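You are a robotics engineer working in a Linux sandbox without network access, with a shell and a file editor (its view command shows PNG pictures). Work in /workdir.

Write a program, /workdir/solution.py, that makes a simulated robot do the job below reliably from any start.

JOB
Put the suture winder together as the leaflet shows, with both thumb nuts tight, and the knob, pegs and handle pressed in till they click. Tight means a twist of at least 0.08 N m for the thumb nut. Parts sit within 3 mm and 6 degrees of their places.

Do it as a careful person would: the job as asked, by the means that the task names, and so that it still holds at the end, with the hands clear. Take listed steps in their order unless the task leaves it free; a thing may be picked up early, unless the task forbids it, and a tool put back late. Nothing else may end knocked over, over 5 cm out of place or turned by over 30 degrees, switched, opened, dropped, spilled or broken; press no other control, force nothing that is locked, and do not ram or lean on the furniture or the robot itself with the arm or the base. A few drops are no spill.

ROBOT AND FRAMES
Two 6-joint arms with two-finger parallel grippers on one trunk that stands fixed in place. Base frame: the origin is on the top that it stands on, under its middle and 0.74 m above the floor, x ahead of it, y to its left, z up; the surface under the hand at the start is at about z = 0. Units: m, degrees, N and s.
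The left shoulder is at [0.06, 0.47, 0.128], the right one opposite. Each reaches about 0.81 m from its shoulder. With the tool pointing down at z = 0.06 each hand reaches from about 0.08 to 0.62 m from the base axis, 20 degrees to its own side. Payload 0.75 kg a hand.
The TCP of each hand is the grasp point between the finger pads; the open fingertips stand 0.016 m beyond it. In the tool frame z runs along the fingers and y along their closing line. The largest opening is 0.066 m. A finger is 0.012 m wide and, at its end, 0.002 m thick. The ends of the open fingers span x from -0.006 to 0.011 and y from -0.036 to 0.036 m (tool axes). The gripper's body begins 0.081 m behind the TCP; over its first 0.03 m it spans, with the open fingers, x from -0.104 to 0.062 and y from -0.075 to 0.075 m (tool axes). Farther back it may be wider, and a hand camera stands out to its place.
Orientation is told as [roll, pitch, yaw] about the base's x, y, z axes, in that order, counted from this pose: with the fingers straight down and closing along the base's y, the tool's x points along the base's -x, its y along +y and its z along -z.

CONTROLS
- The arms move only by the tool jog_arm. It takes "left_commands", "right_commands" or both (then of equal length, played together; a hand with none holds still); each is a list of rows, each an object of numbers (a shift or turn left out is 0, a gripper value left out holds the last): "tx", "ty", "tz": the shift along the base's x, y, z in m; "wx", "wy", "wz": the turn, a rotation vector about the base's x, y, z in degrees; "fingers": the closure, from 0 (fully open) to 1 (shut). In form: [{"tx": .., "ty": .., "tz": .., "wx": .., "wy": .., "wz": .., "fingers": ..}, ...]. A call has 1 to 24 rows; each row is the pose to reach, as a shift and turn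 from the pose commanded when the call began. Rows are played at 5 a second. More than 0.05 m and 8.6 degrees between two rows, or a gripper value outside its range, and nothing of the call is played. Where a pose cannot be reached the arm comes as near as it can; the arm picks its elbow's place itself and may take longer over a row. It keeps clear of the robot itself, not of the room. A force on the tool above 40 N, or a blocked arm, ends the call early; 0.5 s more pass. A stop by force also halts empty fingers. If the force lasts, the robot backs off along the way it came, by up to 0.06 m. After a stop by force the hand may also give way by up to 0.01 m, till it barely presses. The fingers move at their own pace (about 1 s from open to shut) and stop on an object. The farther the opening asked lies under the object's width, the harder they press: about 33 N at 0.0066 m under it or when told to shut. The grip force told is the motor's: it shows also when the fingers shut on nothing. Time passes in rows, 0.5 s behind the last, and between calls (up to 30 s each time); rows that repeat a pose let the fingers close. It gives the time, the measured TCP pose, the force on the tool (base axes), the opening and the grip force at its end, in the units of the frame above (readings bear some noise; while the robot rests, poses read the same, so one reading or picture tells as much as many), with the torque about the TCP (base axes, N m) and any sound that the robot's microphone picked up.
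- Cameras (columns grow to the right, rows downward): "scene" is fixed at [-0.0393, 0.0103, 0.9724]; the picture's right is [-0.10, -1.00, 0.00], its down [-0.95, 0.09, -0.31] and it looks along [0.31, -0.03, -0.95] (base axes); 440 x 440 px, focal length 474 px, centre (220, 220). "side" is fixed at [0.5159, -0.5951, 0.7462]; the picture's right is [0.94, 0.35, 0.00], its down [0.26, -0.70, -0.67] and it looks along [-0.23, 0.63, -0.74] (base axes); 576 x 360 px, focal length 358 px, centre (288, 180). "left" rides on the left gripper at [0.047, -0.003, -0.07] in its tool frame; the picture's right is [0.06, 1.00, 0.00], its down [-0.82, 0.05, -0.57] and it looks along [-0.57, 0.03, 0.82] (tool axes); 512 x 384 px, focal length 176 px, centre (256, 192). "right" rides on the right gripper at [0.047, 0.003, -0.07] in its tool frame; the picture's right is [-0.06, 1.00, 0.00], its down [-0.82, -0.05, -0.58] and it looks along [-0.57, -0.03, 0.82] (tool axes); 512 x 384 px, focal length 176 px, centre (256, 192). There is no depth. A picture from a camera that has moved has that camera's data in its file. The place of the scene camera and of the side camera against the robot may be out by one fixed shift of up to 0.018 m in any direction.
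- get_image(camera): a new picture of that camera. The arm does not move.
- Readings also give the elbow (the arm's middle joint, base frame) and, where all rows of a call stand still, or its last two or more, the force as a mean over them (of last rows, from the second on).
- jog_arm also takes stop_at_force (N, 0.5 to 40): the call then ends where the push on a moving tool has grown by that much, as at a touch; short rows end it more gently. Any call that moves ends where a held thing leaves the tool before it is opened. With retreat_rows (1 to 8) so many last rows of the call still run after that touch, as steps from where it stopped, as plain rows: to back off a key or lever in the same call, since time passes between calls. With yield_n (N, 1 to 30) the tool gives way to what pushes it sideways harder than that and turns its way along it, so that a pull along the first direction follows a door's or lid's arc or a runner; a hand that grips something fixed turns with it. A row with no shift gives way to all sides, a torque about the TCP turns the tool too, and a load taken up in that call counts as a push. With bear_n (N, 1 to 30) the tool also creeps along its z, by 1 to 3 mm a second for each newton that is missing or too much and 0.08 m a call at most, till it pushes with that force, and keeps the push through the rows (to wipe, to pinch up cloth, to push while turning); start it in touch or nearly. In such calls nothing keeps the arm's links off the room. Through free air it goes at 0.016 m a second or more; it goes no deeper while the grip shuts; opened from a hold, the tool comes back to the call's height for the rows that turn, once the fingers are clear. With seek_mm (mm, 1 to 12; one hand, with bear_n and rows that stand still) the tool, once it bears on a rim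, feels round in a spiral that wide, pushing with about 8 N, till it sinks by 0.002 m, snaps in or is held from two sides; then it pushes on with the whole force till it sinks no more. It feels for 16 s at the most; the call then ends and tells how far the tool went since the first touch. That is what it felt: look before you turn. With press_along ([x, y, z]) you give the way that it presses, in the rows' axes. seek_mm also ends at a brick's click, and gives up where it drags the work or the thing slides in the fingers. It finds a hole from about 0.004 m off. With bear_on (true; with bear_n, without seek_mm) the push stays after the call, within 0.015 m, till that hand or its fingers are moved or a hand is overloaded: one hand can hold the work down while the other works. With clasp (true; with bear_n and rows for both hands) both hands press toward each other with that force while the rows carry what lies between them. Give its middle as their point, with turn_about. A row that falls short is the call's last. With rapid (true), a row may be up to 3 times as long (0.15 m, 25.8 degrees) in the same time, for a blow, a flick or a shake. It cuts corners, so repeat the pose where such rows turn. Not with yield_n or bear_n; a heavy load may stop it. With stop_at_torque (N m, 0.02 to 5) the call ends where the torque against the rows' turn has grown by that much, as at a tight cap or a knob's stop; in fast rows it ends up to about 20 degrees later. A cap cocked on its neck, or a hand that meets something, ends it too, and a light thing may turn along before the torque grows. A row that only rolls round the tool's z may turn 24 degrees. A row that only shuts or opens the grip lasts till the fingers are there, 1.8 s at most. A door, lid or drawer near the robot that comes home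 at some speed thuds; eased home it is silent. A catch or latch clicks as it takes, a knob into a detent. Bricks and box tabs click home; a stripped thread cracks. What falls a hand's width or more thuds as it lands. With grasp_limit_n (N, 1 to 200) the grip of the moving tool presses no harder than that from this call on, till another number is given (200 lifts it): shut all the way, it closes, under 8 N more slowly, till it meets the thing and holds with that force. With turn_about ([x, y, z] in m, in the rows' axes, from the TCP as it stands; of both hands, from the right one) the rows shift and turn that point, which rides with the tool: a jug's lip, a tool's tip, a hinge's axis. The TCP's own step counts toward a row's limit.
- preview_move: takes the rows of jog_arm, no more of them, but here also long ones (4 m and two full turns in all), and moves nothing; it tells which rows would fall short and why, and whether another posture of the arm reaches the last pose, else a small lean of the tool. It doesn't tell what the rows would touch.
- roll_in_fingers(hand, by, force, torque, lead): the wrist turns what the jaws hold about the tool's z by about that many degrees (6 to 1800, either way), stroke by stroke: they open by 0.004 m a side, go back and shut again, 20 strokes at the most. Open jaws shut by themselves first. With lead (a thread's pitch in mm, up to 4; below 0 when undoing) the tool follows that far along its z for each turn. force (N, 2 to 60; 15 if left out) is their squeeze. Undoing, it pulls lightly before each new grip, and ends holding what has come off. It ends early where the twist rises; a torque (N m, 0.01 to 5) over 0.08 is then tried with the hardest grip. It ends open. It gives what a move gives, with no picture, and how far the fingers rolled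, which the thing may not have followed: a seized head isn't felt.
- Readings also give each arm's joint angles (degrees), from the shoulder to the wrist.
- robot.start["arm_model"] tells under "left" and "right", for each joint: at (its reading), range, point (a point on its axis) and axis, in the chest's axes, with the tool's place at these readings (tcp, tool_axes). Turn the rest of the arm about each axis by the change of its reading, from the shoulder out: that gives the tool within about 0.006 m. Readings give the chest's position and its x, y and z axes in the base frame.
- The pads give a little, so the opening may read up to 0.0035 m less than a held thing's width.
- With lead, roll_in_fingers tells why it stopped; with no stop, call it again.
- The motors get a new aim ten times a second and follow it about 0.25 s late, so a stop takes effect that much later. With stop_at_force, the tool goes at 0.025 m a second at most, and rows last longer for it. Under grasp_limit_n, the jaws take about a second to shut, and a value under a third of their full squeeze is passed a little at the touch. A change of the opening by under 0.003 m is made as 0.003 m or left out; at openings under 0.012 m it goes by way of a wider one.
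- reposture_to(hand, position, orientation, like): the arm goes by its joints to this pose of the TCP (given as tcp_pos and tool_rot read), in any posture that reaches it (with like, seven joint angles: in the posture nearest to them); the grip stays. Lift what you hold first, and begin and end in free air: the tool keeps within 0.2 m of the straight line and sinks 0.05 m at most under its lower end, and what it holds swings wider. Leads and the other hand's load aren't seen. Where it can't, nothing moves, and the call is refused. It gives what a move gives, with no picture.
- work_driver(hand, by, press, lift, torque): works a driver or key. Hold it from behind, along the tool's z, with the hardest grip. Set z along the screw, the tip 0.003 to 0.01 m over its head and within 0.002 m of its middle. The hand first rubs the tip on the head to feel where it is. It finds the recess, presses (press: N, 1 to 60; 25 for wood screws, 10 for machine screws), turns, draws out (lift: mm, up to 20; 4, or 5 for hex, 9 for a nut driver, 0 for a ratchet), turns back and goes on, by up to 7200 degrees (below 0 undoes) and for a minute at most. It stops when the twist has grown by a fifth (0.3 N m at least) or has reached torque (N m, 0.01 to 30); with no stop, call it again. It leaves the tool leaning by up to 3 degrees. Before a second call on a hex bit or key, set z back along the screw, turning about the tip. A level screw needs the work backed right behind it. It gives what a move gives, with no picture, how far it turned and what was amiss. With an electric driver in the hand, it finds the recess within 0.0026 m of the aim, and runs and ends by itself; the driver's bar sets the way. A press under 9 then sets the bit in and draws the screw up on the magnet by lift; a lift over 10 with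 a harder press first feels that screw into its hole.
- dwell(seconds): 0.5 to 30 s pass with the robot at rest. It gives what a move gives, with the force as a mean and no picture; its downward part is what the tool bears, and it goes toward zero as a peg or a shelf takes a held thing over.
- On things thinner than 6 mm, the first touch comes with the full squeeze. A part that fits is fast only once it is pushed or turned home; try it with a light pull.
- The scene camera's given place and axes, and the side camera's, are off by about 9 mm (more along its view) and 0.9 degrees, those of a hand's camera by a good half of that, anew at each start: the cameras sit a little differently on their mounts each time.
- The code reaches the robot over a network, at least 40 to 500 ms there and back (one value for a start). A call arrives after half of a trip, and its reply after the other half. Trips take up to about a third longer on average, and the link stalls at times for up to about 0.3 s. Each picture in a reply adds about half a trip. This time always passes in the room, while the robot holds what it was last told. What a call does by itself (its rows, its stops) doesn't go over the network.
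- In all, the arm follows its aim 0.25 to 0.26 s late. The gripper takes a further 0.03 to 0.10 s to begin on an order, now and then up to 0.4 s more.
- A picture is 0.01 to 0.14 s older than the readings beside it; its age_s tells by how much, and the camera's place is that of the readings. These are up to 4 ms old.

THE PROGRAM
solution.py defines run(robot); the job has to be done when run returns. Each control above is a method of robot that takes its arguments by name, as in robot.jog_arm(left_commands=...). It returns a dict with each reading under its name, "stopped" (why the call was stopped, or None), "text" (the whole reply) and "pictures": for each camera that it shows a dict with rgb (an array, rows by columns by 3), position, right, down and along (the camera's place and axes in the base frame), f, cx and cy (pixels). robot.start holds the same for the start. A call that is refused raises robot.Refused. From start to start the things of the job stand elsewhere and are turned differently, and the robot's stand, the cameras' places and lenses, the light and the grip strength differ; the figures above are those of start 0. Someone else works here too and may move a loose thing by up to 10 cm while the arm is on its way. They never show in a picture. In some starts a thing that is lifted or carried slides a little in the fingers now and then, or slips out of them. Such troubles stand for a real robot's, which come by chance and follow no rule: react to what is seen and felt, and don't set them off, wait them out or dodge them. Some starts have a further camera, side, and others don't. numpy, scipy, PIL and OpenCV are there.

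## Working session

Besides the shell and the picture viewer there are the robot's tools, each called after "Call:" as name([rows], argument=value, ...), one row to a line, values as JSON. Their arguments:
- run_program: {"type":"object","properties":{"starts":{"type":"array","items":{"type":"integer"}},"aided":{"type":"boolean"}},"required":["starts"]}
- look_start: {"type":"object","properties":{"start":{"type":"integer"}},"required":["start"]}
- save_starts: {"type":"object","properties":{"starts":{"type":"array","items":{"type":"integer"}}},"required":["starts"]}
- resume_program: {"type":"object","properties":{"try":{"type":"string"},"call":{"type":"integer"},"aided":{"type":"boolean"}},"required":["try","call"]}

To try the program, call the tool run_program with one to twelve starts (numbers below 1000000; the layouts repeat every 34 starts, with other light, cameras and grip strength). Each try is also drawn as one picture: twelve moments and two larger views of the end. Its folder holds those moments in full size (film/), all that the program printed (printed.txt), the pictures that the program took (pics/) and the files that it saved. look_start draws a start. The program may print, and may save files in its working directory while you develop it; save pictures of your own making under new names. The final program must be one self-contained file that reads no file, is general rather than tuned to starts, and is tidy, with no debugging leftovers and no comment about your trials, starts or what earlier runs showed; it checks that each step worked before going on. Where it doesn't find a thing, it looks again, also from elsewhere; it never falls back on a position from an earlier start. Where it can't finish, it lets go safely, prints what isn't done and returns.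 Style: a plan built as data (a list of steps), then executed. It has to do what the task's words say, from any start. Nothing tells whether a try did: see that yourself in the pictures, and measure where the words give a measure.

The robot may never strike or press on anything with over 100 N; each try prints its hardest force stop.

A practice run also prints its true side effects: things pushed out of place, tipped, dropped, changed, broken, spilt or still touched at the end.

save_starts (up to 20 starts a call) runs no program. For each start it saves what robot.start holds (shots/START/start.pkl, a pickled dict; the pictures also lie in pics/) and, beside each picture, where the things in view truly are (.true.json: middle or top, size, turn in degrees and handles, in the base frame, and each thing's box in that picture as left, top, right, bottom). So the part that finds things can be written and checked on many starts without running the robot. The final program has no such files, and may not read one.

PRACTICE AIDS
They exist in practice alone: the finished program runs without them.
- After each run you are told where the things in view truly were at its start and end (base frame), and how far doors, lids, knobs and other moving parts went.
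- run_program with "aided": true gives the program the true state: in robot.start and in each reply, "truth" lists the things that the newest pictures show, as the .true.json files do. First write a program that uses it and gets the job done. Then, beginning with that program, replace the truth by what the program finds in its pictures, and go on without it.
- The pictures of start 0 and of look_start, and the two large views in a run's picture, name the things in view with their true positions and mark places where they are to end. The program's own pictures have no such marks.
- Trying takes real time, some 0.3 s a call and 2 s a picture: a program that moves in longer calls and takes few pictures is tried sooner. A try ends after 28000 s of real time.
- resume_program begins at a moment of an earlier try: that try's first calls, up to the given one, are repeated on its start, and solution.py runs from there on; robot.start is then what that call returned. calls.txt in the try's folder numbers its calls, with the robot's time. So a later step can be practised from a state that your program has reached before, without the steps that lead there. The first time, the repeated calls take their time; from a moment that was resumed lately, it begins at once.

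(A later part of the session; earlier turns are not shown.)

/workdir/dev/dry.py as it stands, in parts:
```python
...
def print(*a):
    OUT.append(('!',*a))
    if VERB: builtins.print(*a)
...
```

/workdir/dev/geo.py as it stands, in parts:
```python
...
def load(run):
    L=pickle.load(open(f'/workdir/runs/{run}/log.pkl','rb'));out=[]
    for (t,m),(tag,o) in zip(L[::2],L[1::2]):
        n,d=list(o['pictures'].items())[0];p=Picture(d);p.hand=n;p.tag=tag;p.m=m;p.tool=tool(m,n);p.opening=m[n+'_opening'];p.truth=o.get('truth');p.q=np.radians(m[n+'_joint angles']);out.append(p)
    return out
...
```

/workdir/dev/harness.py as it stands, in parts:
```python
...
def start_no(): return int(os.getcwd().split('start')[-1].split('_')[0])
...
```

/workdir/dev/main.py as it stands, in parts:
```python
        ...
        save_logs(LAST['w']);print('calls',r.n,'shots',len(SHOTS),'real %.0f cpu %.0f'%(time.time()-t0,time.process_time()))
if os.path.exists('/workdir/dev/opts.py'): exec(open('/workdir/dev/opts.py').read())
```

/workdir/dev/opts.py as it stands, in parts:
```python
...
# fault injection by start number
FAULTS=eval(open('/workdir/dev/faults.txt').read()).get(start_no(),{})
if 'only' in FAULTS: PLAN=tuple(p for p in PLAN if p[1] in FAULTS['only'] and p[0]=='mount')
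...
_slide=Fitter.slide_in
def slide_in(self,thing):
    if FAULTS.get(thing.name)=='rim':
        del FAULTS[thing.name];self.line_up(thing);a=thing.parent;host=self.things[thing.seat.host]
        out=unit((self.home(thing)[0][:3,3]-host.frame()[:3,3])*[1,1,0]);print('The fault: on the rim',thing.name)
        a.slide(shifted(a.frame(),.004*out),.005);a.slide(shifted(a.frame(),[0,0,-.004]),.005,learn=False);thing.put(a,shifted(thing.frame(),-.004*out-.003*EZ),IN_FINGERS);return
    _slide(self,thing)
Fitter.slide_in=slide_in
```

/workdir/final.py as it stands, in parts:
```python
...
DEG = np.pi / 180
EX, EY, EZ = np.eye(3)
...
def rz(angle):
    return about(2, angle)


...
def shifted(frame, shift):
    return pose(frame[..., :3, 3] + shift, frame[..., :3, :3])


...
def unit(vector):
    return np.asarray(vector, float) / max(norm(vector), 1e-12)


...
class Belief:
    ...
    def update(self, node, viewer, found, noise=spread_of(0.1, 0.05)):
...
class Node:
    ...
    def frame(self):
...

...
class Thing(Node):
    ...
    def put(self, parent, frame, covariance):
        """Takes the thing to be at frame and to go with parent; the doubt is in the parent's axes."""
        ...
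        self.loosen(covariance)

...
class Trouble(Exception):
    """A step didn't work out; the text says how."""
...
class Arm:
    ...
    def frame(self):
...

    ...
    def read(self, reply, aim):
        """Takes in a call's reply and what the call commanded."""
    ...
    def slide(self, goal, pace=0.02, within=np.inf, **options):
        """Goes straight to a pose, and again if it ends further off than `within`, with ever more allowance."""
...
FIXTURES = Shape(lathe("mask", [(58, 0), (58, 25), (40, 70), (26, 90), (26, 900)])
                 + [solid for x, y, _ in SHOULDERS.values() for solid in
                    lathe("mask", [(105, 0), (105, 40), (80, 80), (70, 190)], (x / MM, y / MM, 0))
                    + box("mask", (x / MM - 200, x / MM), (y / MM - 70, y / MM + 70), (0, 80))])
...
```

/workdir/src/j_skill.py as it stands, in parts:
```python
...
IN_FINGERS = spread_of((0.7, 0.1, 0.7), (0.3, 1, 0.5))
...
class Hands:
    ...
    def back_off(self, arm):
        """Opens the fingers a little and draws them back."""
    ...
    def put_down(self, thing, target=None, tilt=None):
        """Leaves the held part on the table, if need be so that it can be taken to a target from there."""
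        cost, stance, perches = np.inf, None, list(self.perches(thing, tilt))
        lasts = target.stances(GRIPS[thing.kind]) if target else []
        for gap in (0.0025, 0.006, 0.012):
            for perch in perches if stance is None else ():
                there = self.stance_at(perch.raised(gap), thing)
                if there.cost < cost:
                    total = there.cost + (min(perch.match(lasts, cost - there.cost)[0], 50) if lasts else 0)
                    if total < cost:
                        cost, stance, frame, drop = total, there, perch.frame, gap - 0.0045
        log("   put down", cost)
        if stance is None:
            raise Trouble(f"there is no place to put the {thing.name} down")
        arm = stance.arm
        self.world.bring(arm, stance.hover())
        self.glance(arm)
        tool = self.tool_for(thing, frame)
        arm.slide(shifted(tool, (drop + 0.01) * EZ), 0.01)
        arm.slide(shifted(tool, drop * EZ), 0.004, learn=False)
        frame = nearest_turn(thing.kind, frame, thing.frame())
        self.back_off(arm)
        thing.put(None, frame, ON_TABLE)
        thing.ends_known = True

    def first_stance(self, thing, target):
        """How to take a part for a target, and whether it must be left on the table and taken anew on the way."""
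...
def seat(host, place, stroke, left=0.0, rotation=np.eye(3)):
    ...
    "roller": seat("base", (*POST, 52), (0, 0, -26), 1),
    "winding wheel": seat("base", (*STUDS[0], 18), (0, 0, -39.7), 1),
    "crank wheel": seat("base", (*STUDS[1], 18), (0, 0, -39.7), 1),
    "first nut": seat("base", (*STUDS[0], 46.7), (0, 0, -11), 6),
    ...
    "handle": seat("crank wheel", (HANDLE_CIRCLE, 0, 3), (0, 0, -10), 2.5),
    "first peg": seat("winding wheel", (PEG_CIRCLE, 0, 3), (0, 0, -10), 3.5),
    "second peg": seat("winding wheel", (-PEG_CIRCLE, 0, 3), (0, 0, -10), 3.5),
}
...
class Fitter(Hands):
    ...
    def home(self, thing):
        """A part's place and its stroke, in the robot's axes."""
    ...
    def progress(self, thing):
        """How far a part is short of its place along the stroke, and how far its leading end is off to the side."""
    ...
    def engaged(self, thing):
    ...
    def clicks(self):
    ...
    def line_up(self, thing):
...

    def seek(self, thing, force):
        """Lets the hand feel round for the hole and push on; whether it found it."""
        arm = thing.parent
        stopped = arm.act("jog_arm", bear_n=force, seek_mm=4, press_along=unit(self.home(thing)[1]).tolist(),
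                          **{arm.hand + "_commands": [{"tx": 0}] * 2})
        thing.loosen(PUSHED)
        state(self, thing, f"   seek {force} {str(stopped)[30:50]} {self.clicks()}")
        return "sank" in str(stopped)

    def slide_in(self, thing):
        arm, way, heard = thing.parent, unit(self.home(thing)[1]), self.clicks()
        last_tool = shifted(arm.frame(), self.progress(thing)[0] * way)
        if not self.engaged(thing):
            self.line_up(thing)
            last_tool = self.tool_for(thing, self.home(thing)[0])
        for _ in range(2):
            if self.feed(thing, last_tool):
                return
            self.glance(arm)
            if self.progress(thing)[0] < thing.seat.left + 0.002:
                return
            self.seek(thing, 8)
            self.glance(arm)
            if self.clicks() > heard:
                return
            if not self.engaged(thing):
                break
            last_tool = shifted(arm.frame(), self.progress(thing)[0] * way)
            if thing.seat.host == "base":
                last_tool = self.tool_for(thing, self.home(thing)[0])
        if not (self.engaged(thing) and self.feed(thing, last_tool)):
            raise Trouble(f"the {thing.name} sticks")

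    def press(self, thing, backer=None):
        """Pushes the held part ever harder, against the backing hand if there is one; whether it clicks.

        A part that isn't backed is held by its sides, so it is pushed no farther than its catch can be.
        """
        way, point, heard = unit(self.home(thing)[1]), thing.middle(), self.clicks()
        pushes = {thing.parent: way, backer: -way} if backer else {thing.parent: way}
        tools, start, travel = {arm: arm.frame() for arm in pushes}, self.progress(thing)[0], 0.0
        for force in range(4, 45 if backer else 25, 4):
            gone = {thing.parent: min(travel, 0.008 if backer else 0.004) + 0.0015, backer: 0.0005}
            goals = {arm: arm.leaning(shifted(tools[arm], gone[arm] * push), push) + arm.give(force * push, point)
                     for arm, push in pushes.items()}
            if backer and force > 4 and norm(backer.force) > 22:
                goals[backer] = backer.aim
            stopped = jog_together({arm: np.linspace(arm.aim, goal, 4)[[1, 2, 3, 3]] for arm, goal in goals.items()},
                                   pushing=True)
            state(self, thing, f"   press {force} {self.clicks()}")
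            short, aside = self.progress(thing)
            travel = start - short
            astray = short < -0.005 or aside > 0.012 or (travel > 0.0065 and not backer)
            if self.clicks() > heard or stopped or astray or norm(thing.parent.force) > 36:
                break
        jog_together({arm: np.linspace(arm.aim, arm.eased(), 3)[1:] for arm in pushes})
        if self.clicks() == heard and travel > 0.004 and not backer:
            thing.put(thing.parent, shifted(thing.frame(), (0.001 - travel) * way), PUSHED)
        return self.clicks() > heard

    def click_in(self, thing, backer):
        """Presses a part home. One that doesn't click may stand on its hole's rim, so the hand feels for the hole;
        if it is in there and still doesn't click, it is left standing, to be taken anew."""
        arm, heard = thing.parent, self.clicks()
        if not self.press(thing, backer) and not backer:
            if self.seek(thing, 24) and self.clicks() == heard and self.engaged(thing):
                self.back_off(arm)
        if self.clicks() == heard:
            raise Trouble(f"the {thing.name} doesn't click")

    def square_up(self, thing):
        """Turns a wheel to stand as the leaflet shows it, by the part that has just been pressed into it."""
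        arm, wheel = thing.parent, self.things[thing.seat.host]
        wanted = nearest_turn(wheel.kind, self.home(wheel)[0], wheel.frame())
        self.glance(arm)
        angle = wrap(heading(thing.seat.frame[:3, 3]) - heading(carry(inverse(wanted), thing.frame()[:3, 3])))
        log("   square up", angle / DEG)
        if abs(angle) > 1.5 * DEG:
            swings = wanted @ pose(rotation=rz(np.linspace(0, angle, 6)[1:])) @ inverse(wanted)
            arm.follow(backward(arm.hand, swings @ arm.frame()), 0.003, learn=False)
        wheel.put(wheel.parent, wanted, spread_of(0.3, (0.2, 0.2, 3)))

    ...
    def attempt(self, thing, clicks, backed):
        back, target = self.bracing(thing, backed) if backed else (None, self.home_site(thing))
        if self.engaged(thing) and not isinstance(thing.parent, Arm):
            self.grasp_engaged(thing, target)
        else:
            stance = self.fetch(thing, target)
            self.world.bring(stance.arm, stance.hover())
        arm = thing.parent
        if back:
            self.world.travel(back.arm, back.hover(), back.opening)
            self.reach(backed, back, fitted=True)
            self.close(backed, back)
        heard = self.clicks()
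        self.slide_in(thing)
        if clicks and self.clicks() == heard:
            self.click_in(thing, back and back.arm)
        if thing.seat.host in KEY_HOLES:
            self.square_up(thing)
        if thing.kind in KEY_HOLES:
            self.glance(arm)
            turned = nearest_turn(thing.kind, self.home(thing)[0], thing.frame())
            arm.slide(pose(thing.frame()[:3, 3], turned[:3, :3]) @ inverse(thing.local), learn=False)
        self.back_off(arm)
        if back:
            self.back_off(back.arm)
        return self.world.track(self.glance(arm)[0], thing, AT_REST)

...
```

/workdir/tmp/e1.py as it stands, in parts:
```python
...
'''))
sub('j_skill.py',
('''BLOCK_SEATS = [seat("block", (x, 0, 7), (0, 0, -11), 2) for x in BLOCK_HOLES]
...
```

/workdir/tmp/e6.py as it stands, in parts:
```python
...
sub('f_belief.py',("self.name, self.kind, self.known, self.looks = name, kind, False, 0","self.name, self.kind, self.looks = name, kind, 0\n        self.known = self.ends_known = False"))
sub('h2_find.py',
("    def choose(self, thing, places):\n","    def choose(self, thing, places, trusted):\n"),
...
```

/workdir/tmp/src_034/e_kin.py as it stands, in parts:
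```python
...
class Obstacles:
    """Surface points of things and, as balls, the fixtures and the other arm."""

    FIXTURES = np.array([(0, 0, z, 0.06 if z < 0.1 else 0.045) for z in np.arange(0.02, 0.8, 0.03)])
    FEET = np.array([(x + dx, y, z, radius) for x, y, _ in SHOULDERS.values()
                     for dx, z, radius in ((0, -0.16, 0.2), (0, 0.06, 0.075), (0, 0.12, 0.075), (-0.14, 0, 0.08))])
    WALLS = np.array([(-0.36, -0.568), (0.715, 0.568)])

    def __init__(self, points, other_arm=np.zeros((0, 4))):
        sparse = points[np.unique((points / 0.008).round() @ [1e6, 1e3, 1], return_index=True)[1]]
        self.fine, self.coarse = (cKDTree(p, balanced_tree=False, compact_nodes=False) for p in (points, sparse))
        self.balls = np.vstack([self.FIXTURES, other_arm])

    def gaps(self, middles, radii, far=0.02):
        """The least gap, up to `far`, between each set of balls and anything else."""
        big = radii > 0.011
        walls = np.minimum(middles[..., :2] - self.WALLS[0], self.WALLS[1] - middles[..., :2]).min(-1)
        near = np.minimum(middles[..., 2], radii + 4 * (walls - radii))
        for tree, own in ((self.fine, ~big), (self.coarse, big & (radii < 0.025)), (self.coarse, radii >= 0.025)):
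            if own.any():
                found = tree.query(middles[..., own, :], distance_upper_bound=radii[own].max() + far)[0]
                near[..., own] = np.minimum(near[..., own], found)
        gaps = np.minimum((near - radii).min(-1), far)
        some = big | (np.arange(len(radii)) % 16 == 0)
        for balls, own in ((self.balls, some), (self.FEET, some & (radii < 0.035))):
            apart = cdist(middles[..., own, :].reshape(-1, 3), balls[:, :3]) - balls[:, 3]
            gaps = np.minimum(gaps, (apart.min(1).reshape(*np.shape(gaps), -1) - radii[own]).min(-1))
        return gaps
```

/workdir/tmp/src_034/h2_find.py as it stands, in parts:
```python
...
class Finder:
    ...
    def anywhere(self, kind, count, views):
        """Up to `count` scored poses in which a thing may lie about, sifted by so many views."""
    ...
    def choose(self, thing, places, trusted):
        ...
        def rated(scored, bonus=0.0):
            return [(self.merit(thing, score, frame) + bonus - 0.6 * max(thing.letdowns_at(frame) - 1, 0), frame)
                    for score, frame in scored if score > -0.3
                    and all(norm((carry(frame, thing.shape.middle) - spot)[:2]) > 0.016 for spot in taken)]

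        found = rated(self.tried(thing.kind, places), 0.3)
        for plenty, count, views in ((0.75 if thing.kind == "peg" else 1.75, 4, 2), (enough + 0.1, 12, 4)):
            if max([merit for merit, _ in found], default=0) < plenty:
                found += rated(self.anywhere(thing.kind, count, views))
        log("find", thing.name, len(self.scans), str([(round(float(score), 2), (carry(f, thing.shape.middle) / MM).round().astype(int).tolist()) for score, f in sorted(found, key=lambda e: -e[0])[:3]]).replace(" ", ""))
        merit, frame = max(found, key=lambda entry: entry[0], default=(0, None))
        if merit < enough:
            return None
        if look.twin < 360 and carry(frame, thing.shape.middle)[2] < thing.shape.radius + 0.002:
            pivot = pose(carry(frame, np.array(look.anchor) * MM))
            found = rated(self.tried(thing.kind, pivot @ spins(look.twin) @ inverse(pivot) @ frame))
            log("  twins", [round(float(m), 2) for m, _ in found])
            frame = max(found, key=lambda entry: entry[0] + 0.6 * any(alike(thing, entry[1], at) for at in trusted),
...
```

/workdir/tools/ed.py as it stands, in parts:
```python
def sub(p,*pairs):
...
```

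View /workdir/runs/036_start1/film.png

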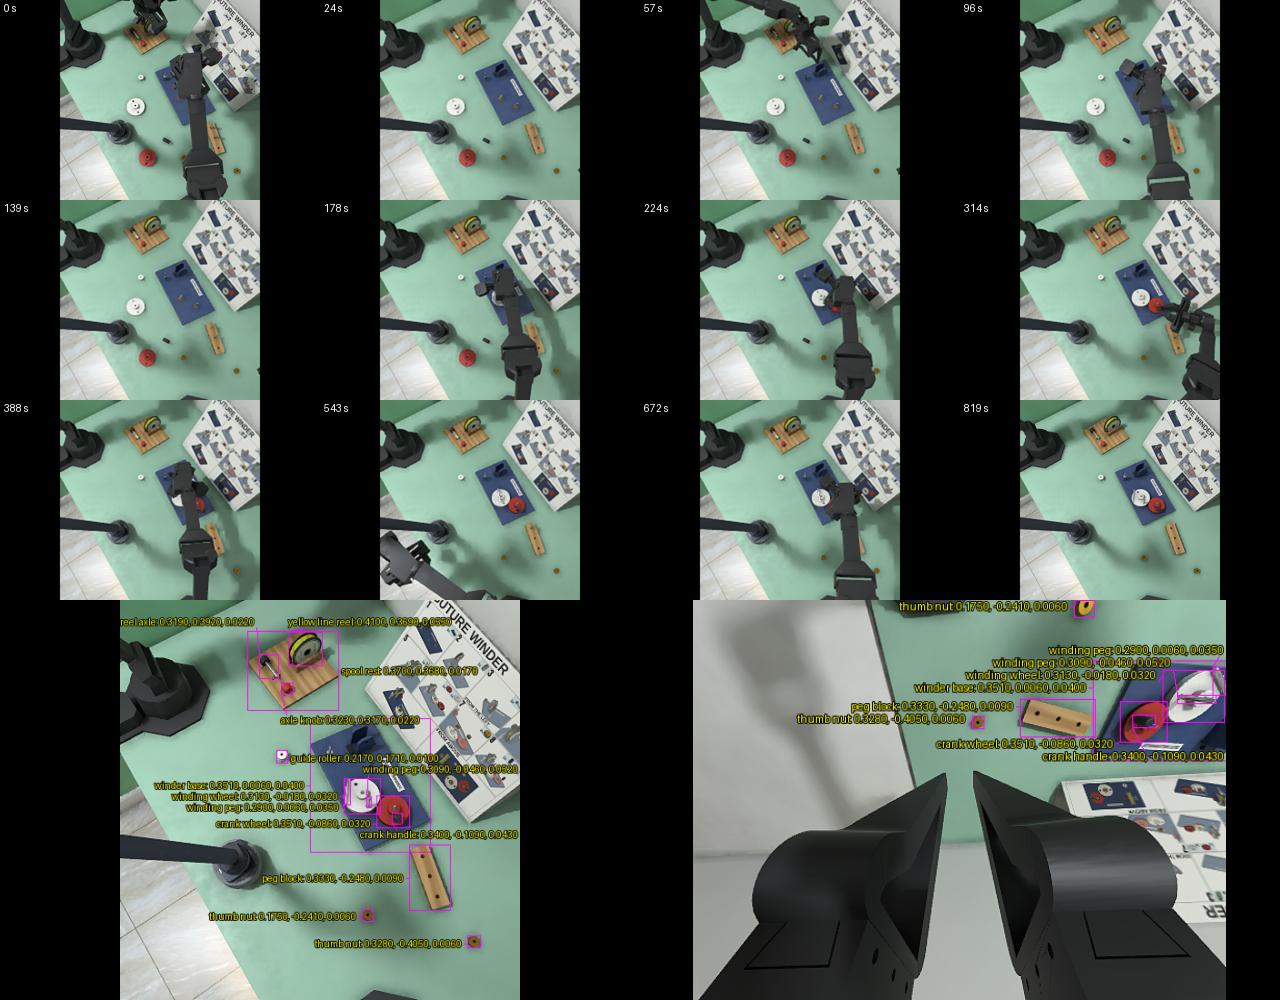

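```bash
cd /workdir && cat > tmp/e2.py <<'E'
import sys;sys.path.insert(0,'tools')
from ed import sub
sub('e_kin.py',
('''    FIXTURES = np.array([(0, 0, z, 0.06 if z < 0.1 else 0.045) for z in np.arange(0.02, 0.8, 0.03)])
''','''    FIXTURES = np.array([(0, 0, z, 0.06 if z < 0.1 else 0.045) for z in np.arange(0.02, 0.8, 0.03)]
                        + [(-0.08, 0, z, 0.07) for z in np.arange(0.38, 0.8, 0.05)])
'''))
sub('h2_find.py',
('''                found += rated(self.anywhere(thing.kind, count, views))
''','''                found += rated(self.anywhere(thing.kind, count, views), -0.35 * (thing.kind == "peg"))
'''))
sub('j_skill.py',
('''        thing.ends_known = True

    def first_stance''','''        thing.ends_known = target is not None

    def first_stance'''),
('''    def seek(self, thing, force):
        """Lets the hand feel round for the hole and push on; whether it found it."""''','''    def seek(self, thing):
        """Lets the hand feel gently round for the hole and push on; whether it found it."""'''),
('bear_n=force','bear_n=8'),
('seek {force} ','seek '),
('self.seek(thing, 8)','self.seek(thing)'),
(('    def press(self','        way, point, heard'),'''    def press(self, thing, limit, backer=None):
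        """Pushes the held part ever harder, against the backing hand if there is one; whether it clicks."""
'''),
('range(4, 45 if backer else 25, 4)','range(4, limit + 1, 4)'),
(('    def click_in(self','    def square_up('),'''    def click_in(self, thing):
        """Presses home a part that is held by its sides; whether it clicks.

        Pressed hard onto its hole's rim it would slide in the fingers, so in doubt the hand feels for the hole
        first. If it is in there and still doesn't click, it is left standing, to be taken anew.
        """
        arm, heard, left = thing.parent, self.clicks(), thing.seat.left
        if self.progress(thing)[0] < left + 0.001 and self.press(thing, 16):
            return True
        if self.seek(thing) and self.clicks() == heard and not self.press(thing, 28):
            if self.engaged(thing) and self.progress(thing)[0] < left + 0.002:
                self.back_off(arm)
        return self.clicks() > heard

'''),
('''            self.click_in(thing, back and back.arm)
''','''            if not (self.press(thing, 44, back.arm) if back else self.click_in(thing)):
                raise Trouble(f"the {thing.name} doesn't click")
'''))
s=open('dev/opts.py').read()
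i=s.index('def slide_in');s=s[:i]+'''def slide_in(self,thing):
    f=FAULTS.get(thing.name)
    if f=='rim':
        del FAULTS[thing.name];self.line_up(thing);a=thing.parent;ang=np.random.default_rng(start_no()+len(thing.name)).uniform(0,6.3)
        out=rz(ang)@unit((self.home(thing)[0][:3,3]-self.things[thing.seat.host].frame()[:3,3])*[1,1,0]);log('fault rim',thing.name,ang/DEG)
        a.slide(shifted(a.frame(),.003*out),.005);a.slide(shifted(a.frame(),[0,0,-.004]),.005,learn=False);thing.put(a,shifted(thing.frame(),-.003*out-(.003,.0055)[start_no()%2]*EZ),IN_FINGERS);return
    _slide(self,thing)
    if f=='deep':
        del FAULTS[thing.name];log('fault deep',thing.name);thing.put(thing.parent,shifted(thing.frame(),.0025*EZ),IN_FINGERS)
Fitter.slide_in=slide_in
'''
open('dev/opts.py','w').write(s)
only=('winding wheel','crank wheel','handle','first peg','second peg')
F={s:{'only':only,'handle':'rim','first peg':'deep','second peg':'rim'} for s in(1,2,3,8)}
F.update({s:{'only':only,'handle':'deep','first peg':'rim','second peg':'deep'} for s in(7,42)})
open('dev/faults.txt','w').write(repr(F))
E
python3 tmp/e2.py && python3 tools/build.py | cut -c1-200
```

```text
unused def tighten
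unused const _
undefined set() lines 2611
```

Call:
run_program(starts=[1,2,3,42,7,8])

```text
start 1: the program ran to its end; ended at 1470 s after 638 calls; force stops 0; side effects: none; picture: runs/037_start1/film.png
truly, at the start (base frame, m): winder base middle [0.351, 0.006, 0.04], turned -98.0 degrees; yellow line reel middle [0.41, 0.369, 0.055], turned -49.0 degrees; reel axle middle [0.319, 0.392, 0.022], turned -169.0 degrees; guide roller middle [0.217, 0.171, 0.01], turned 59.0 degrees; winding wheel middle [0.122, 0.062, 0.014], turned 81.0 degrees; crank wheel middle [0.046, -0.157, 0.014], turned -132.0 degrees; axle knob middle [0.323, 0.317, 0.022], turned -178.0 degrees; thumb nut middle [0.175, -0.241, 0.006], turned -93.0 degrees; thumb nut middle [0.328, -0.405, 0.006], turned -163.0 degrees; winding peg middle [0.346, -0.204, 0.038], turned -107.0 degrees; winding peg middle [0.334, -0.247, 0.038], turned -107.0 degrees; crank handle middle [0.156, -0.147, 0.008], turned -154.0 degrees; peg block middle [0.333, -0.247, 0.009], turned -107.0 degrees; spool rest middle [0.37, 0.368, 0.017], turned -88.0 degrees; leaflet middle [0.583, 0.008, 0.133], turned -91.0 degrees
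truly, at the end (base frame, m): winder base middle [0.351, 0.006, 0.04], turned -98.0 degrees; yellow line reel middle [0.41, 0.369, 0.055], turned -49.0 degrees; reel axle middle [0.319, 0.392, 0.022], turned -169.0 degrees; guide roller middle [0.217, 0.171, 0.01], turned 59.0 degrees; winding wheel middle [0.313, -0.019, 0.032], turned -98.0 degrees; crank wheel middle [0.35, -0.086, 0.032], turned -100.0 degrees; axle knob middle [0.323, 0.317, 0.022], turned -178.0 degrees; thumb nut middle [0.175, -0.241, 0.006], turned -93.0 degrees; thumb nut middle [0.328, -0.405, 0.006], turned -163.0 degrees; winding peg middle [0.308, 0.049, 0.026], turned 56.0 degrees; winding peg middle [0.308, -0.048, 0.053], turned -89.0 degrees; crank handle middle [0.346, -0.111, 0.043], turned -43.0 degrees; spool rest middle [0.37, 0.368, 0.017], turned -88.0 degrees; peg block middle [0.333, -0.246, 0.009], turned -107.0 degrees
Mishap with the handle: the handle lies the other way round.
Mishap with the handle: the handle lies the other way round.
Mishap with the handle: the handle lies the other way round.
Mishap with the handle: the handle isn't where it was seen.
Mishap with the handle: the handle is nowhere to be seen.
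Mishap with the handle: the handle doesn't click.
Giving (dev goes on): the handle won't go into its place
Mishap with the second peg: the second peg doesn't click.
Mishap with the second peg: the second peg isn't where it was seen.
Mishap with the second peg: no hand can take the second peg from where it lies to its place.
Mishap with the second peg: no hand can take the second peg from where it lies to its place.
Mishap with the second peg: the second peg is nowhere to be seen.
Mishap with the second peg: the second peg isn't where it was seen.
Mishap with the second peg: the second peg isn't where it was seen.
Giving (dev goes on): the second peg won't go into its place
calls 638 shots 209 real 1033 cpu 346

start 2: the program ran to its end; ended at 1224 s after 490 calls; force stops 0; side effects: none; picture: runs/037_start2/film.png
truly, at the start (base frame, m): winder base middle [0.314, -0.003, 0.04], turned -86.0 degrees; yellow line reel middle [0.328, 0.254, 0.055], turned -48.0 degrees; reel axle middle [0.237, 0.275, 0.022], turned -168.0 degrees; guide roller middle [0.155, 0.317, 0.01], turned 47.0 degrees; winding wheel middle [0.374, -0.419, 0.014], turned -110.0 degrees; crank wheel middle [0.063, -0.12, 0.014], turned -155.0 degrees; axle knob middle [0.242, 0.201, 0.022], turned -177.0 degrees; thumb nut middle [0.129, -0.252, 0.006], turned 11.0 degrees; thumb nut middle [0.581, -0.297, 0.006], turned -111.0 degrees; winding peg middle [0.41, -0.215, 0.038], turned -92.0 degrees; winding peg middle [0.408, -0.26, 0.038], turned -92.0 degrees; crank handle middle [0.218, -0.219, 0.008], turned -113.0 degrees; spool rest middle [0.288, 0.252, 0.017], turned -87.0 degrees; leaflet middle [0.532, 0.105, 0.133], turned -91.0 degrees; peg block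 middle [0.408, -0.26, 0.009], turned -92.0 degrees
truly, at the end (base frame, m): winder base middle [0.314, -0.003, 0.04], turned -86.0 degrees; yellow line reel middle [0.328, 0.254, 0.055], turned -48.0 degrees; reel axle middle [0.237, 0.275, 0.022], turned -168.0 degrees; guide roller middle [0.155, 0.317, 0.01], turned 47.0 degrees; winding wheel middle [0.281, -0.036, 0.032], turned 96.0 degrees; crank wheel middle [0.332, -0.094, 0.032], turned -85.0 degrees; axle knob middle [0.242, 0.201, 0.022], turned -177.0 degrees; thumb nut middle [0.129, -0.252, 0.006], turned 11.0 degrees; thumb nut middle [0.581, -0.297, 0.006], turned -111.0 degrees; winding peg middle [0.299, -0.029, 0.035], turned 46.0 degrees; winding peg middle [0.284, -0.065, 0.052], turned -76.0 degrees; crank handle middle [0.334, -0.119, 0.043], turned -19.0 degrees; spool rest middle [0.288, 0.252, 0.017], turned -87.0 degrees; peg block middle [0.405, -0.262, 0.009], turned -94.0 degrees
Mishap with the handle: the handle doesn't click.
Mishap with the handle: the handle doesn't click.
Mishap with the handle: the handle sticks.
Mishap with the second peg: the second peg doesn't click.
Mishap with the second peg: the second peg isn't where it was seen.
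Mishap with the second peg: no hand can take the second peg from where it lies to its place.
Mishap with the second peg: the second peg isn't where it was seen.
Mishap with the second peg: the second peg is nowhere to be seen.
Mishap with the second peg: the second peg isn't where it was seen.
Mishap with the second peg: the second peg isn't where it was seen.
Giving (dev goes on): the second peg won't go into its place
calls 490 shots 144 real 839 cpu 205

start 3: the program ran to its end; ended at 856 s after 407 calls; force stops 0; side effects: none; picture: runs/037_start3/film.png
truly, at the start (base frame, m): winder base middle [0.345, 0.009, 0.04], turned -85.0 degrees; yellow line reel middle [0.428, 0.32, 0.055], turned -55.0 degrees; reel axle middle [0.339, 0.351, 0.022], turned -175.0 degrees; guide roller middle [0.198, -0.123, 0.01], turned 66.0 degrees; winding wheel middle [0.453, -0.228, 0.014], turned -114.0 degrees; crank wheel middle [0.497, -0.383, 0.014], turned -15.0 degrees; axle knob middle [0.336, 0.277, 0.022], turned 176.0 degrees; thumb nut middle [0.118, -0.277, 0.006], turned -16.0 degrees; thumb nut middle [0.342, -0.224, 0.006], turned 110.0 degrees; winding peg middle [0.217, -0.191, 0.038], turned -63.0 degrees; winding peg middle [0.237, -0.231, 0.038], turned -63.0 degrees; crank handle middle [0.386, -0.359, 0.008], turned -80.0 degrees; peg block middle [0.237, -0.231, 0.009], turned -63.0 degrees; leaflet middle [0.633, -0.008, 0.133], turned -89.0 degrees; spool rest middle [0.388, 0.322, 0.017], turned -94.0 degrees
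truly, at the end (base frame, m): winder base middle [0.345, 0.009, 0.04], turned -85.0 degrees; yellow line reel middle [0.428, 0.331, 0.055], turned -3.0 degrees; reel axle middle [0.34, 0.359, 0.022], turned 160.0 degrees; guide roller middle [0.198, -0.123, 0.01], turned 66.0 degrees; winding wheel middle [0.313, -0.024, 0.032], turned 93.0 degrees; crank wheel middle [0.366, -0.082, 0.032], turned -91.0 degrees; axle knob middle [0.338, 0.284, 0.022], turned 178.0 degrees; thumb nut middle [0.118, -0.277, 0.006], turned -16.0 degrees; thumb nut middle [0.342, -0.224, 0.006], turned 110.0 degrees; winding peg middle [0.315, -0.052, 0.052], turned -67.0 degrees; winding peg middle [0.445, -0.219, 0.031], turned 143.0 degrees; crank handle middle [0.365, -0.107, 0.043], turned -83.0 degrees; spool rest middle [0.388, 0.331, 0.017], turned -92.0 degrees; peg block middle [0.236, -0.231, 0.009], turned -63.0 degrees
Mishap with the second peg: the second peg doesn't click.
Mishap with the second peg: the second peg isn't where it was seen.
Mishap with the second peg: the fingers didn't shut squarely on the second peg.
Mishap with the second peg: the second peg isn't where it was seen.
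Mishap with the second peg: the second peg isn't where it was seen.
Mishap with the second peg: the second peg isn't where it was seen.
Mishap with the second peg: the second peg doesn't click.
Giving (dev goes on): the second peg won't go into its place
calls 407 shots 119 real 651 cpu 183

start 42: the program ran to its end; ended at 1303 s after 581 calls; force stops 0; side effects: none; picture: runs/037_start42/film.png
truly, at the start (base frame, m): winder base middle [0.366, -0.032, 0.04], turned -89.0 degrees; yellow line reel middle [0.387, 0.235, 0.055], turned -62.0 degrees; reel axle middle [0.304, 0.278, 0.022], turned 178.0 degrees; guide roller middle [0.494, -0.061, 0.01], turned -45.0 degrees; winding wheel middle [0.441, -0.246, 0.014], turned -90.0 degrees; crank wheel middle [0.335, -0.284, 0.014], turned -68.0 degrees; axle knob middle [0.291, 0.204, 0.022], turned 169.0 degrees; thumb nut middle [0.148, -0.068, 0.006], turned -96.0 degrees; thumb nut middle [0.224, -0.106, 0.006], turned 72.0 degrees; winding peg middle [0.235, -0.216, 0.038], turned -102.0 degrees; winding peg middle [0.226, -0.26, 0.038], turned -102.0 degrees; crank handle middle [0.556, -0.414, 0.008], turned -30.0 degrees; peg block middle [0.226, -0.26, 0.009], turned -102.0 degrees; spool rest middle [0.348, 0.243, 0.017], turned -101.0 degrees; leaflet middle [0.633, -0.068, 0.133], turned -91.0 degrees
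truly, at the end (base frame, m): winder base middle [0.366, -0.032, 0.04], turned -89.0 degrees; yellow line reel middle [0.387, 0.235, 0.055], turned -62.0 degrees; reel axle middle [0.304, 0.278, 0.022], turned 178.0 degrees; guide roller middle [0.494, -0.061, 0.01], turned -45.0 degrees; winding wheel middle [0.331, -0.062, 0.032], turned -38.0 degrees; crank wheel middle [0.379, -0.125, 0.032], turned -91.0 degrees; axle knob middle [0.291, 0.204, 0.022], turned 169.0 degrees; thumb nut middle [0.148, -0.068, 0.006], turned -96.0 degrees; thumb nut middle [0.224, -0.106, 0.006], turned 72.0 degrees; winding peg middle [0.356, -0.089, 0.056], turned -98.0 degrees; winding peg middle [0.37, -0.096, 0.035], turned 82.0 degrees; crank handle middle [0.379, -0.15, 0.043], turned -52.0 degrees; peg block middle [0.226, -0.26, 0.009], turned -101.0 degrees; spool rest middle [0.348, 0.243, 0.017], turned -101.0 degrees
Mishap with the first peg: the first peg doesn't click.
Mishap with the first peg: the first peg doesn't click.
Mishap with the first peg: the first peg doesn't click.
Mishap with the first peg: the first peg doesn't click.
Mishap with the first peg: the first peg doesn't click.
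Mishap with the first peg: the first peg is nowhere to be seen.
Mishap with the first peg: the first peg isn't where it was seen.
Giving (dev goes on): the first peg won't go into its place
Mishap with the second peg: the second peg doesn't click.
Mishap with the second peg: the second peg doesn't click.
Mishap with the second peg: the second peg doesn't click.
Mishap with the second peg: the second peg isn't where it was seen.
Mishap with the second peg: the second peg sticks.
Mishap with the second peg: the second peg doesn't click.
Mishap with the second peg: the second peg slipped out of the right hand.
Giving (dev goes on): the second peg won't go into its place
calls 581 shots 151 real 961 cpu 173

start 7: the program ran to its end; ended at 1118 s after 500 calls; force stops 0; side effects: none; picture: runs/037_start7/film.png
truly, at the start (base frame, m): winder base middle [0.233, 0.009, 0.04], turned 169.0 degrees; yellow line reel middle [0.291, 0.284, 0.055], turned -31.0 degrees; reel axle middle [0.198, 0.277, 0.022], turned -151.0 degrees; guide roller middle [0.424, -0.024, 0.01], turned -88.0 degrees; winding wheel middle [0.564, -0.346, 0.014], turned 60.0 degrees; crank wheel middle [0.385, -0.425, 0.014], turned 135.0 degrees; axle knob middle [0.225, 0.207, 0.022], turned -160.0 degrees; thumb nut middle [0.275, -0.21, 0.006], turned 160.0 degrees; thumb nut middle [0.287, -0.159, 0.006], turned -104.0 degrees; winding peg middle [0.369, -0.172, 0.038], turned -79.0 degrees; winding peg middle [0.377, -0.216, 0.038], turned -79.0 degrees; crank handle middle [0.207, -0.279, 0.008], turned -136.0 degrees; peg block middle [0.377, -0.216, 0.009], turned -79.0 degrees; spool rest middle [0.254, 0.27, 0.017], turned -70.0 degrees; leaflet middle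 [0.611, -0.026, 0.133], turned -95.0 degrees
truly, at the end (base frame, m): winder base middle [0.233, 0.009, 0.04], turned 169.0 degrees; yellow line reel middle [0.291, 0.284, 0.055], turned -30.0 degrees; reel axle middle [0.198, 0.277, 0.022], turned -151.0 degrees; guide roller middle [0.424, -0.024, 0.01], turned -88.0 degrees; winding wheel middle [0.211, 0.05, 0.032], turned -9.0 degrees; crank wheel middle [0.141, 0.015, 0.032], turned 170.0 degrees; axle knob middle [0.225, 0.207, 0.022], turned -160.0 degrees; thumb nut middle [0.275, -0.21, 0.006], turned 160.0 degrees; thumb nut middle [0.287, -0.159, 0.006], turned -104.0 degrees; winding peg middle [0.239, 0.045, 0.052], turned -120.0 degrees; winding peg middle [0.18, 0.161, 0.003], turned -98.0 degrees; crank handle middle [0.116, 0.02, 0.043], turned -1.0 degrees; spool rest middle [0.254, 0.27, 0.017], turned -70.0 degrees; peg block middle [0.377, -0.216, 0.009], turned -80.0 degrees
Mishap with the first peg: the first peg doesn't click.
Mishap with the first peg: the first peg doesn't click.
Mishap with the first peg: the first peg is nowhere to be seen.
Mishap with the first peg: the first peg is nowhere to be seen.
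Mishap with the first peg: the first peg isn't where it was seen.
Mishap with the first peg: the first peg isn't where it was seen.
Mishap with the first peg: the first peg is nowhere to be seen.
Giving (dev goes on): the first peg won't go into its place
calls 500 shots 159 real 671 cpu 119

start 8: the program ran to its end; ended at 742 s after 363 calls; force stops 0; side effects: none; picture: runs/037_start8/film.png
truly, at the start (base frame, m): winder base middle [0.366, -0.032, 0.04], turned -89.0 degrees; yellow line reel middle [0.387, 0.235, 0.055], turned -62.0 degrees; reel axle middle [0.304, 0.278, 0.022], turned 178.0 degrees; guide roller middle [0.494, -0.061, 0.01], turned -45.0 degrees; winding wheel middle [0.441, -0.246, 0.014], turned -90.0 degrees; crank wheel middle [0.335, -0.284, 0.014], turned -68.0 degrees; axle knob middle [0.291, 0.204, 0.022], turned 169.0 degrees; thumb nut middle [0.148, -0.068, 0.006], turned -96.0 degrees; thumb nut middle [0.224, -0.106, 0.006], turned 72.0 degrees; winding peg middle [0.235, -0.216, 0.038], turned -102.0 degrees; winding peg middle [0.226, -0.26, 0.038], turned -102.0 degrees; crank handle middle [0.556, -0.414, 0.008], turned -30.0 degrees; spool rest middle [0.348, 0.243, 0.017], turned -101.0 degrees; peg block middle [0.226, -0.26, 0.009], turned -102.0 degrees; leaflet middle [0.633, -0.068, 0.133], turned -91.0 degrees
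truly, at the end (base frame, m): winder base middle [0.366, -0.032, 0.04], turned -89.0 degrees; yellow line reel middle [0.387, 0.235, 0.055], turned -62.0 degrees; reel axle middle [0.304, 0.278, 0.022], turned 178.0 degrees; guide roller middle [0.494, -0.061, 0.01], turned -45.0 degrees; winding wheel middle [0.332, -0.062, 0.032], turned -158.0 degrees; crank wheel middle [0.379, -0.125, 0.032], turned -94.0 degrees; axle knob middle [0.291, 0.204, 0.022], turned 169.0 degrees; thumb nut middle [0.148, -0.068, 0.006], turned -96.0 degrees; thumb nut middle [0.224, -0.106, 0.006], turned 72.0 degrees; winding peg middle [0.224, 0.06, 0.004], turned 72.0 degrees; winding peg middle [0.359, -0.051, 0.053], turned -129.0 degrees; crank handle middle [0.378, -0.15, 0.043], turned -57.0 degrees; peg block middle [0.225, -0.262, 0.009], turned -103.0 degrees; spool rest middle [0.348, 0.243, 0.017], turned -101.0 degrees
Mishap with the second peg: the second peg doesn't click.
Mishap with the second peg: the second peg doesn't click.
Mishap with the second peg: the second peg doesn't click.
Mishap with the second peg: the second peg doesn't click.
Mishap with the second peg: the second peg doesn't click.
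Mishap with the second peg: the second peg doesn't click.
Mishap with the second peg: the second peg doesn't click.
Giving (dev goes on): the second peg won't go into its place
calls 363 shots 96 real 548 cpu 76
```

```bash
cd /workdir && for s in 1 2 3 42 7 8; do echo "--- $s"; grep -v "in hand\|reach\|find\|plan\|closed\|ends\|twins\|shifted" runs/037_start$s/dev.txt | awk '/^== mount handle/{p=1} p' | awk '/^fault/{c=0;print;next} /^==/{c=99} /Mishap|Done/{if(c<99)print; c=99} c<99{print;c++}' | sed -e 's/F \[.* \([-0-9]*\)\.\] op.*/F\1/' -e 's/^ *//' | awk '/^fault/{printf "\n"} {printf "%s; ", $0}' | sed -e 's/short //g' -e 's/ off /\//g' -e 's/Mishap with the//' | cut -c1-420; echo; done
```

```text
--- 1

fault rim handle 225.64; seek  it sank and bears a 0 -6.9/3.9 F-0; press 4 0 -7.0/4.0 F9;  handle: the handle doesn't click.; 
fault deep first peg; seek  it sank and bears a 2 2.2/0.5 F2; square up 0.65; Done: mount the first peg.; 
fault rim second peg 46.41; seek  it sank and bears a 2 -5.2/8.6 F0; press 4 2 -5.4/8.6 F11;  second peg: the second peg doesn't click.; 

--- 2

fault rim handle 118.03; seek  0 1.5/8.0 F-1;  handle: the handle doesn't click.; 
fault deep first peg; press 4 1 4.3/0.8 F13; press 8 1 2.2/0.6 F9; press 12 2 0.8/0.5 F10; square up -1.45; seated? [1.05 1.94] 1.58; Done: mount the first peg.; 
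fault rim second peg 90.54; seek  it sank and bears a 2 0.5/1.7 F-3; press 4 2 -0.2/2.4 F10; press 8 2 -1.3/3.0 F7; press 12 2 -1.3/2.9 F13; press 16 2 -1.7/3.0 F17; press 20 2 -2.8/2.7 F15; press 24 2 -3.8/2.5 F16; press 28 2 -8.1/1.7 F15;  second peg: the second peg doesn't click.; 

--- 3

fault rim handle 314.13; seek  it sank and bears a 1 -5.8/3.0 F-2; square up -5.65; seated? [3.61 1.15] 4.41; Done: mount the handle.; 
fault deep first peg; seek  it sank and bears a 2 1.1/0.4 F-1; square up -1.11; seated? [1.55 1.63] 1.45; Done: mount the first peg.; 
fault rim second peg 312.16; press 4 2 3.8/2.2 F12; press 8 2 3.7/2.2 F8; press 12 2 3.6/2.2 F17; press 16 2 3.6/2.1 F18; seek  it sank and bears a 2 -3.4/6.3 F1; press 4 2 -3.7/6.6 F12; press 8 2 -4.4/7.2 F8; press 12 2 -4.7/7.5 F17; press 16 2 -4.9/7.6 F15; press 20 2 -5.4/8.4 F18;  second peg: the second peg doesn't click.; 

--- 42

fault deep handle; press 4 0 3.2/0.8 F11; press 8 0 3.2/0.9 F13; press 12 0 2.9/1.1 F15; press 16 1 2.2/1.2 F19; square up -1.85; seated? [3.21 0.56] 2.35; Done: mount the handle.; 
fault rim first peg 340.19; seek  it sank and bears a 1 1.0/10.5 F-2; press 4 1 0.3/10.1 F11; press 8 1 -0.4/10.6 F9; press 12 1 -1.8/11.8 F12; press 16 1 -2.2/11.6 F15; press 20 1 -2.3/11.7 F18; press 24 1 -2.8/11.4 F17; press 28 1 -3.0/11.4 F22;  first peg: the first peg doesn't click.; 
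fault deep second peg; seek  1 4.2/11.7 F-3;  second peg: the second peg doesn't click.; 

--- 7

fault deep handle; press 4 0 1.3/0.5 F8; press 8 0 1.1/0.6 F11; press 12 0 0.9/0.7 F15; press 16 1 -0.4/1.0 F17; square up 4.67; seated? [-1.39  1.51] 2.06; Done: mount the handle.; 
fault rim first peg 204.64; press 4 1 3.8/0.8 F16; press 8 1 3.7/0.9 F11; press 12 1 3.5/0.9 F12; press 16 1 2.8/1.1 F12; seek  1 -2.0/5.1 F-0;  first peg: the first peg doesn't click.; 
fault deep second peg; press 4 1 3.5/1.3 F9; press 8 1 1.0/0.9 F9; press 12 2 -0.4/0.5 F12; square up 29.59; Done: mount the second peg.; 

--- 8

fault rim handle 299.95; seek  it sank and bears a 1 -4.3/3.2 F-3; square up -4.21; seated? [1.06 1.28] 2.06; Done: mount the handle.; 
fault deep first peg; seek  it sank and bears a 2 2.1/0.5 F-4; square up 0.44; seated? [3.1  0.98] 0.5; Done: mount the first peg.; 
fault rim second peg 144.13; seek  it sank and bears a 2 -11.5/10.3 F-0; press 4 2 -11.6/10.2 F10;  second peg: the second peg doesn't click.; 
```

```bash
cd /workdir && python3 - <<'E' | cut -c1-250
import pickle,numpy as np
for run in('037_start1','037_start3','037_start8'):
    D=pickle.load(open(f'runs/{run}/log.pkl','rb'))
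    for i,(n,tag,k,a,o) in enumerate(D['calls']):
        if 'heard' in o['text'] or ('seek_mm' in a and tag=='handle'): print(run,n,tag,k,'seek' if 'seek_mm' in a else '',o.get('heard'),[v for x,v in o.items() if 'first touch' in x],o.get('right_tcp_pos'))
E
awk '/^== mount handle/{p=1} p' runs/037_start1/dev.txt | cut -c1-120 | grep -v "in hand" | head -60 | tail -52
```

```text
037_start1 349 handle jog_arm seek None [[0.0018, -0.0064, -0.0112]] [0.364, -0.1272, 0.0716]
037_start1 391 handle jog_arm  snap [] [0.3596, -0.1215, 0.0709]
037_start1 422 first peg jog_arm seek snap [[0.0, 0.0002, -0.005]] [0.3097, -0.0503, 0.0573]
037_start3 161 handle jog_arm seek snap [[0.0, 0.0001, -0.0008]] [0.377, -0.1191, 0.0687]
037_start3 195 first peg jog_arm seek snap [[-0.0012, -0.0003, -0.0039]] [0.3144, -0.052, 0.0578]
037_start8 166 handle jog_arm seek snap [[-0.0011, -0.0003, -0.0009]] [0.3835, -0.1613, 0.0629]
037_start8 199 first peg jog_arm seek snap [[-0.0009, -0.0002, -0.0039]] [0.3335, -0.0378, 0.0551]
   reach 0.89 ['base']
   ends [0.89 0.85]
   closed 14.3 33.2
   shifted handle ((0.77), (0.92)) [-0.48  0.12 -0.22 -0.11 -0.5   0.69]
   put down 2.69
find handle 1 [(1.99,[129,-85,8])]
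  twins [1.69, 1.3]
   plan 2.25 right 
   reach 1.0 []
   ends [1.   0.68]
   reach 1.0 []
   ends [0.75 0.96]
Mishap with the handle: the handle lies the other way round.
   holes -6.0
find handle 1 [(1.66,[130,-85,8]),(1.54,[139,-85,8]),(1.26,[142,-85,8])]
  twins [1.64, 1.3]
   plan 5.96 right detour
   reach ((0.73), (0.72)) ['base']
   ends [0.7 0.9]
Mishap with the handle: the handle lies the other way round.
   holes -3.0
find handle 1 [(1.35,[131,-85,8]),(1.05,[131,-85,8]),(0.83,[257,336,8])]
  twins [1.05, 0.65]
   plan 2.17 right 
   reach 1.0 []
   ends [1.   0.96]
   reach 1.0 []
   ends [0.74 0.96]
Mishap with the handle: the handle lies the other way round.
   holes 0.0
find handle 1 [(0.61,[639,-512,8]),(0.61,[639,-512,8]),(0.6,[640,-520,8])]
find handle 3 [(1.07,[561,-545,8]),(0.63,[636,-513,8]),(0.36,[142,-85,8])]
  twins [0.97, 0.94]
find handle 1 [(0.98,[328,-311,8]),(0.77,[327,-311,8]),(0.52,[369,-240,8])]
  twins [1.07, 0.55]
find handle 1 [(1.15,[322,-309,8]),(0.4,[352,-104,49]),(0.35,[354,-107,45])]
  twins [0.85, 0.45]
   plan 9.03 right detour
   reach ((0.14), 0) ['block']
   ends [0 0]
Mishap with the handle: the handle isn't where it was seen.
   holes 0.0
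find handle 1 [(0.75,[149,-565,8]),(0.68,[173,-435,8]),(0.64,[343,-302,8])]
find handle 3 [(1.4,[141,-102,8]),(0.66,[-179,104,8]),(0.65,[321,-313,8])]
  twins [1.4, -0.47]
find handle 1 [(0.53,[-101,-346,8]),(0.4,[131,-85,8]),(0.4,[131,-85,8])]
find handle 6 [(1.1,[-156,119,8]),(0.92,[-165,126,8]),(0.76,[140,-100,8])]
  twins [1.11, 1.2]
find handle 1 [(0.43,[-131,191,8]),(0.35,[-130,179,8]),(0.3,[-365,25,8])]
find handle 17 [(0.45,[147,-79,8]),(0.44,[356,91,30]),(0.42,[711,-172,8])]
find handle 27 [(0.63,[416,85,30]),(0.52,[413,73,30]),(0.45,[147,-79,8])]
Mishap with the handle: the handle is nowhere to be seen.
```

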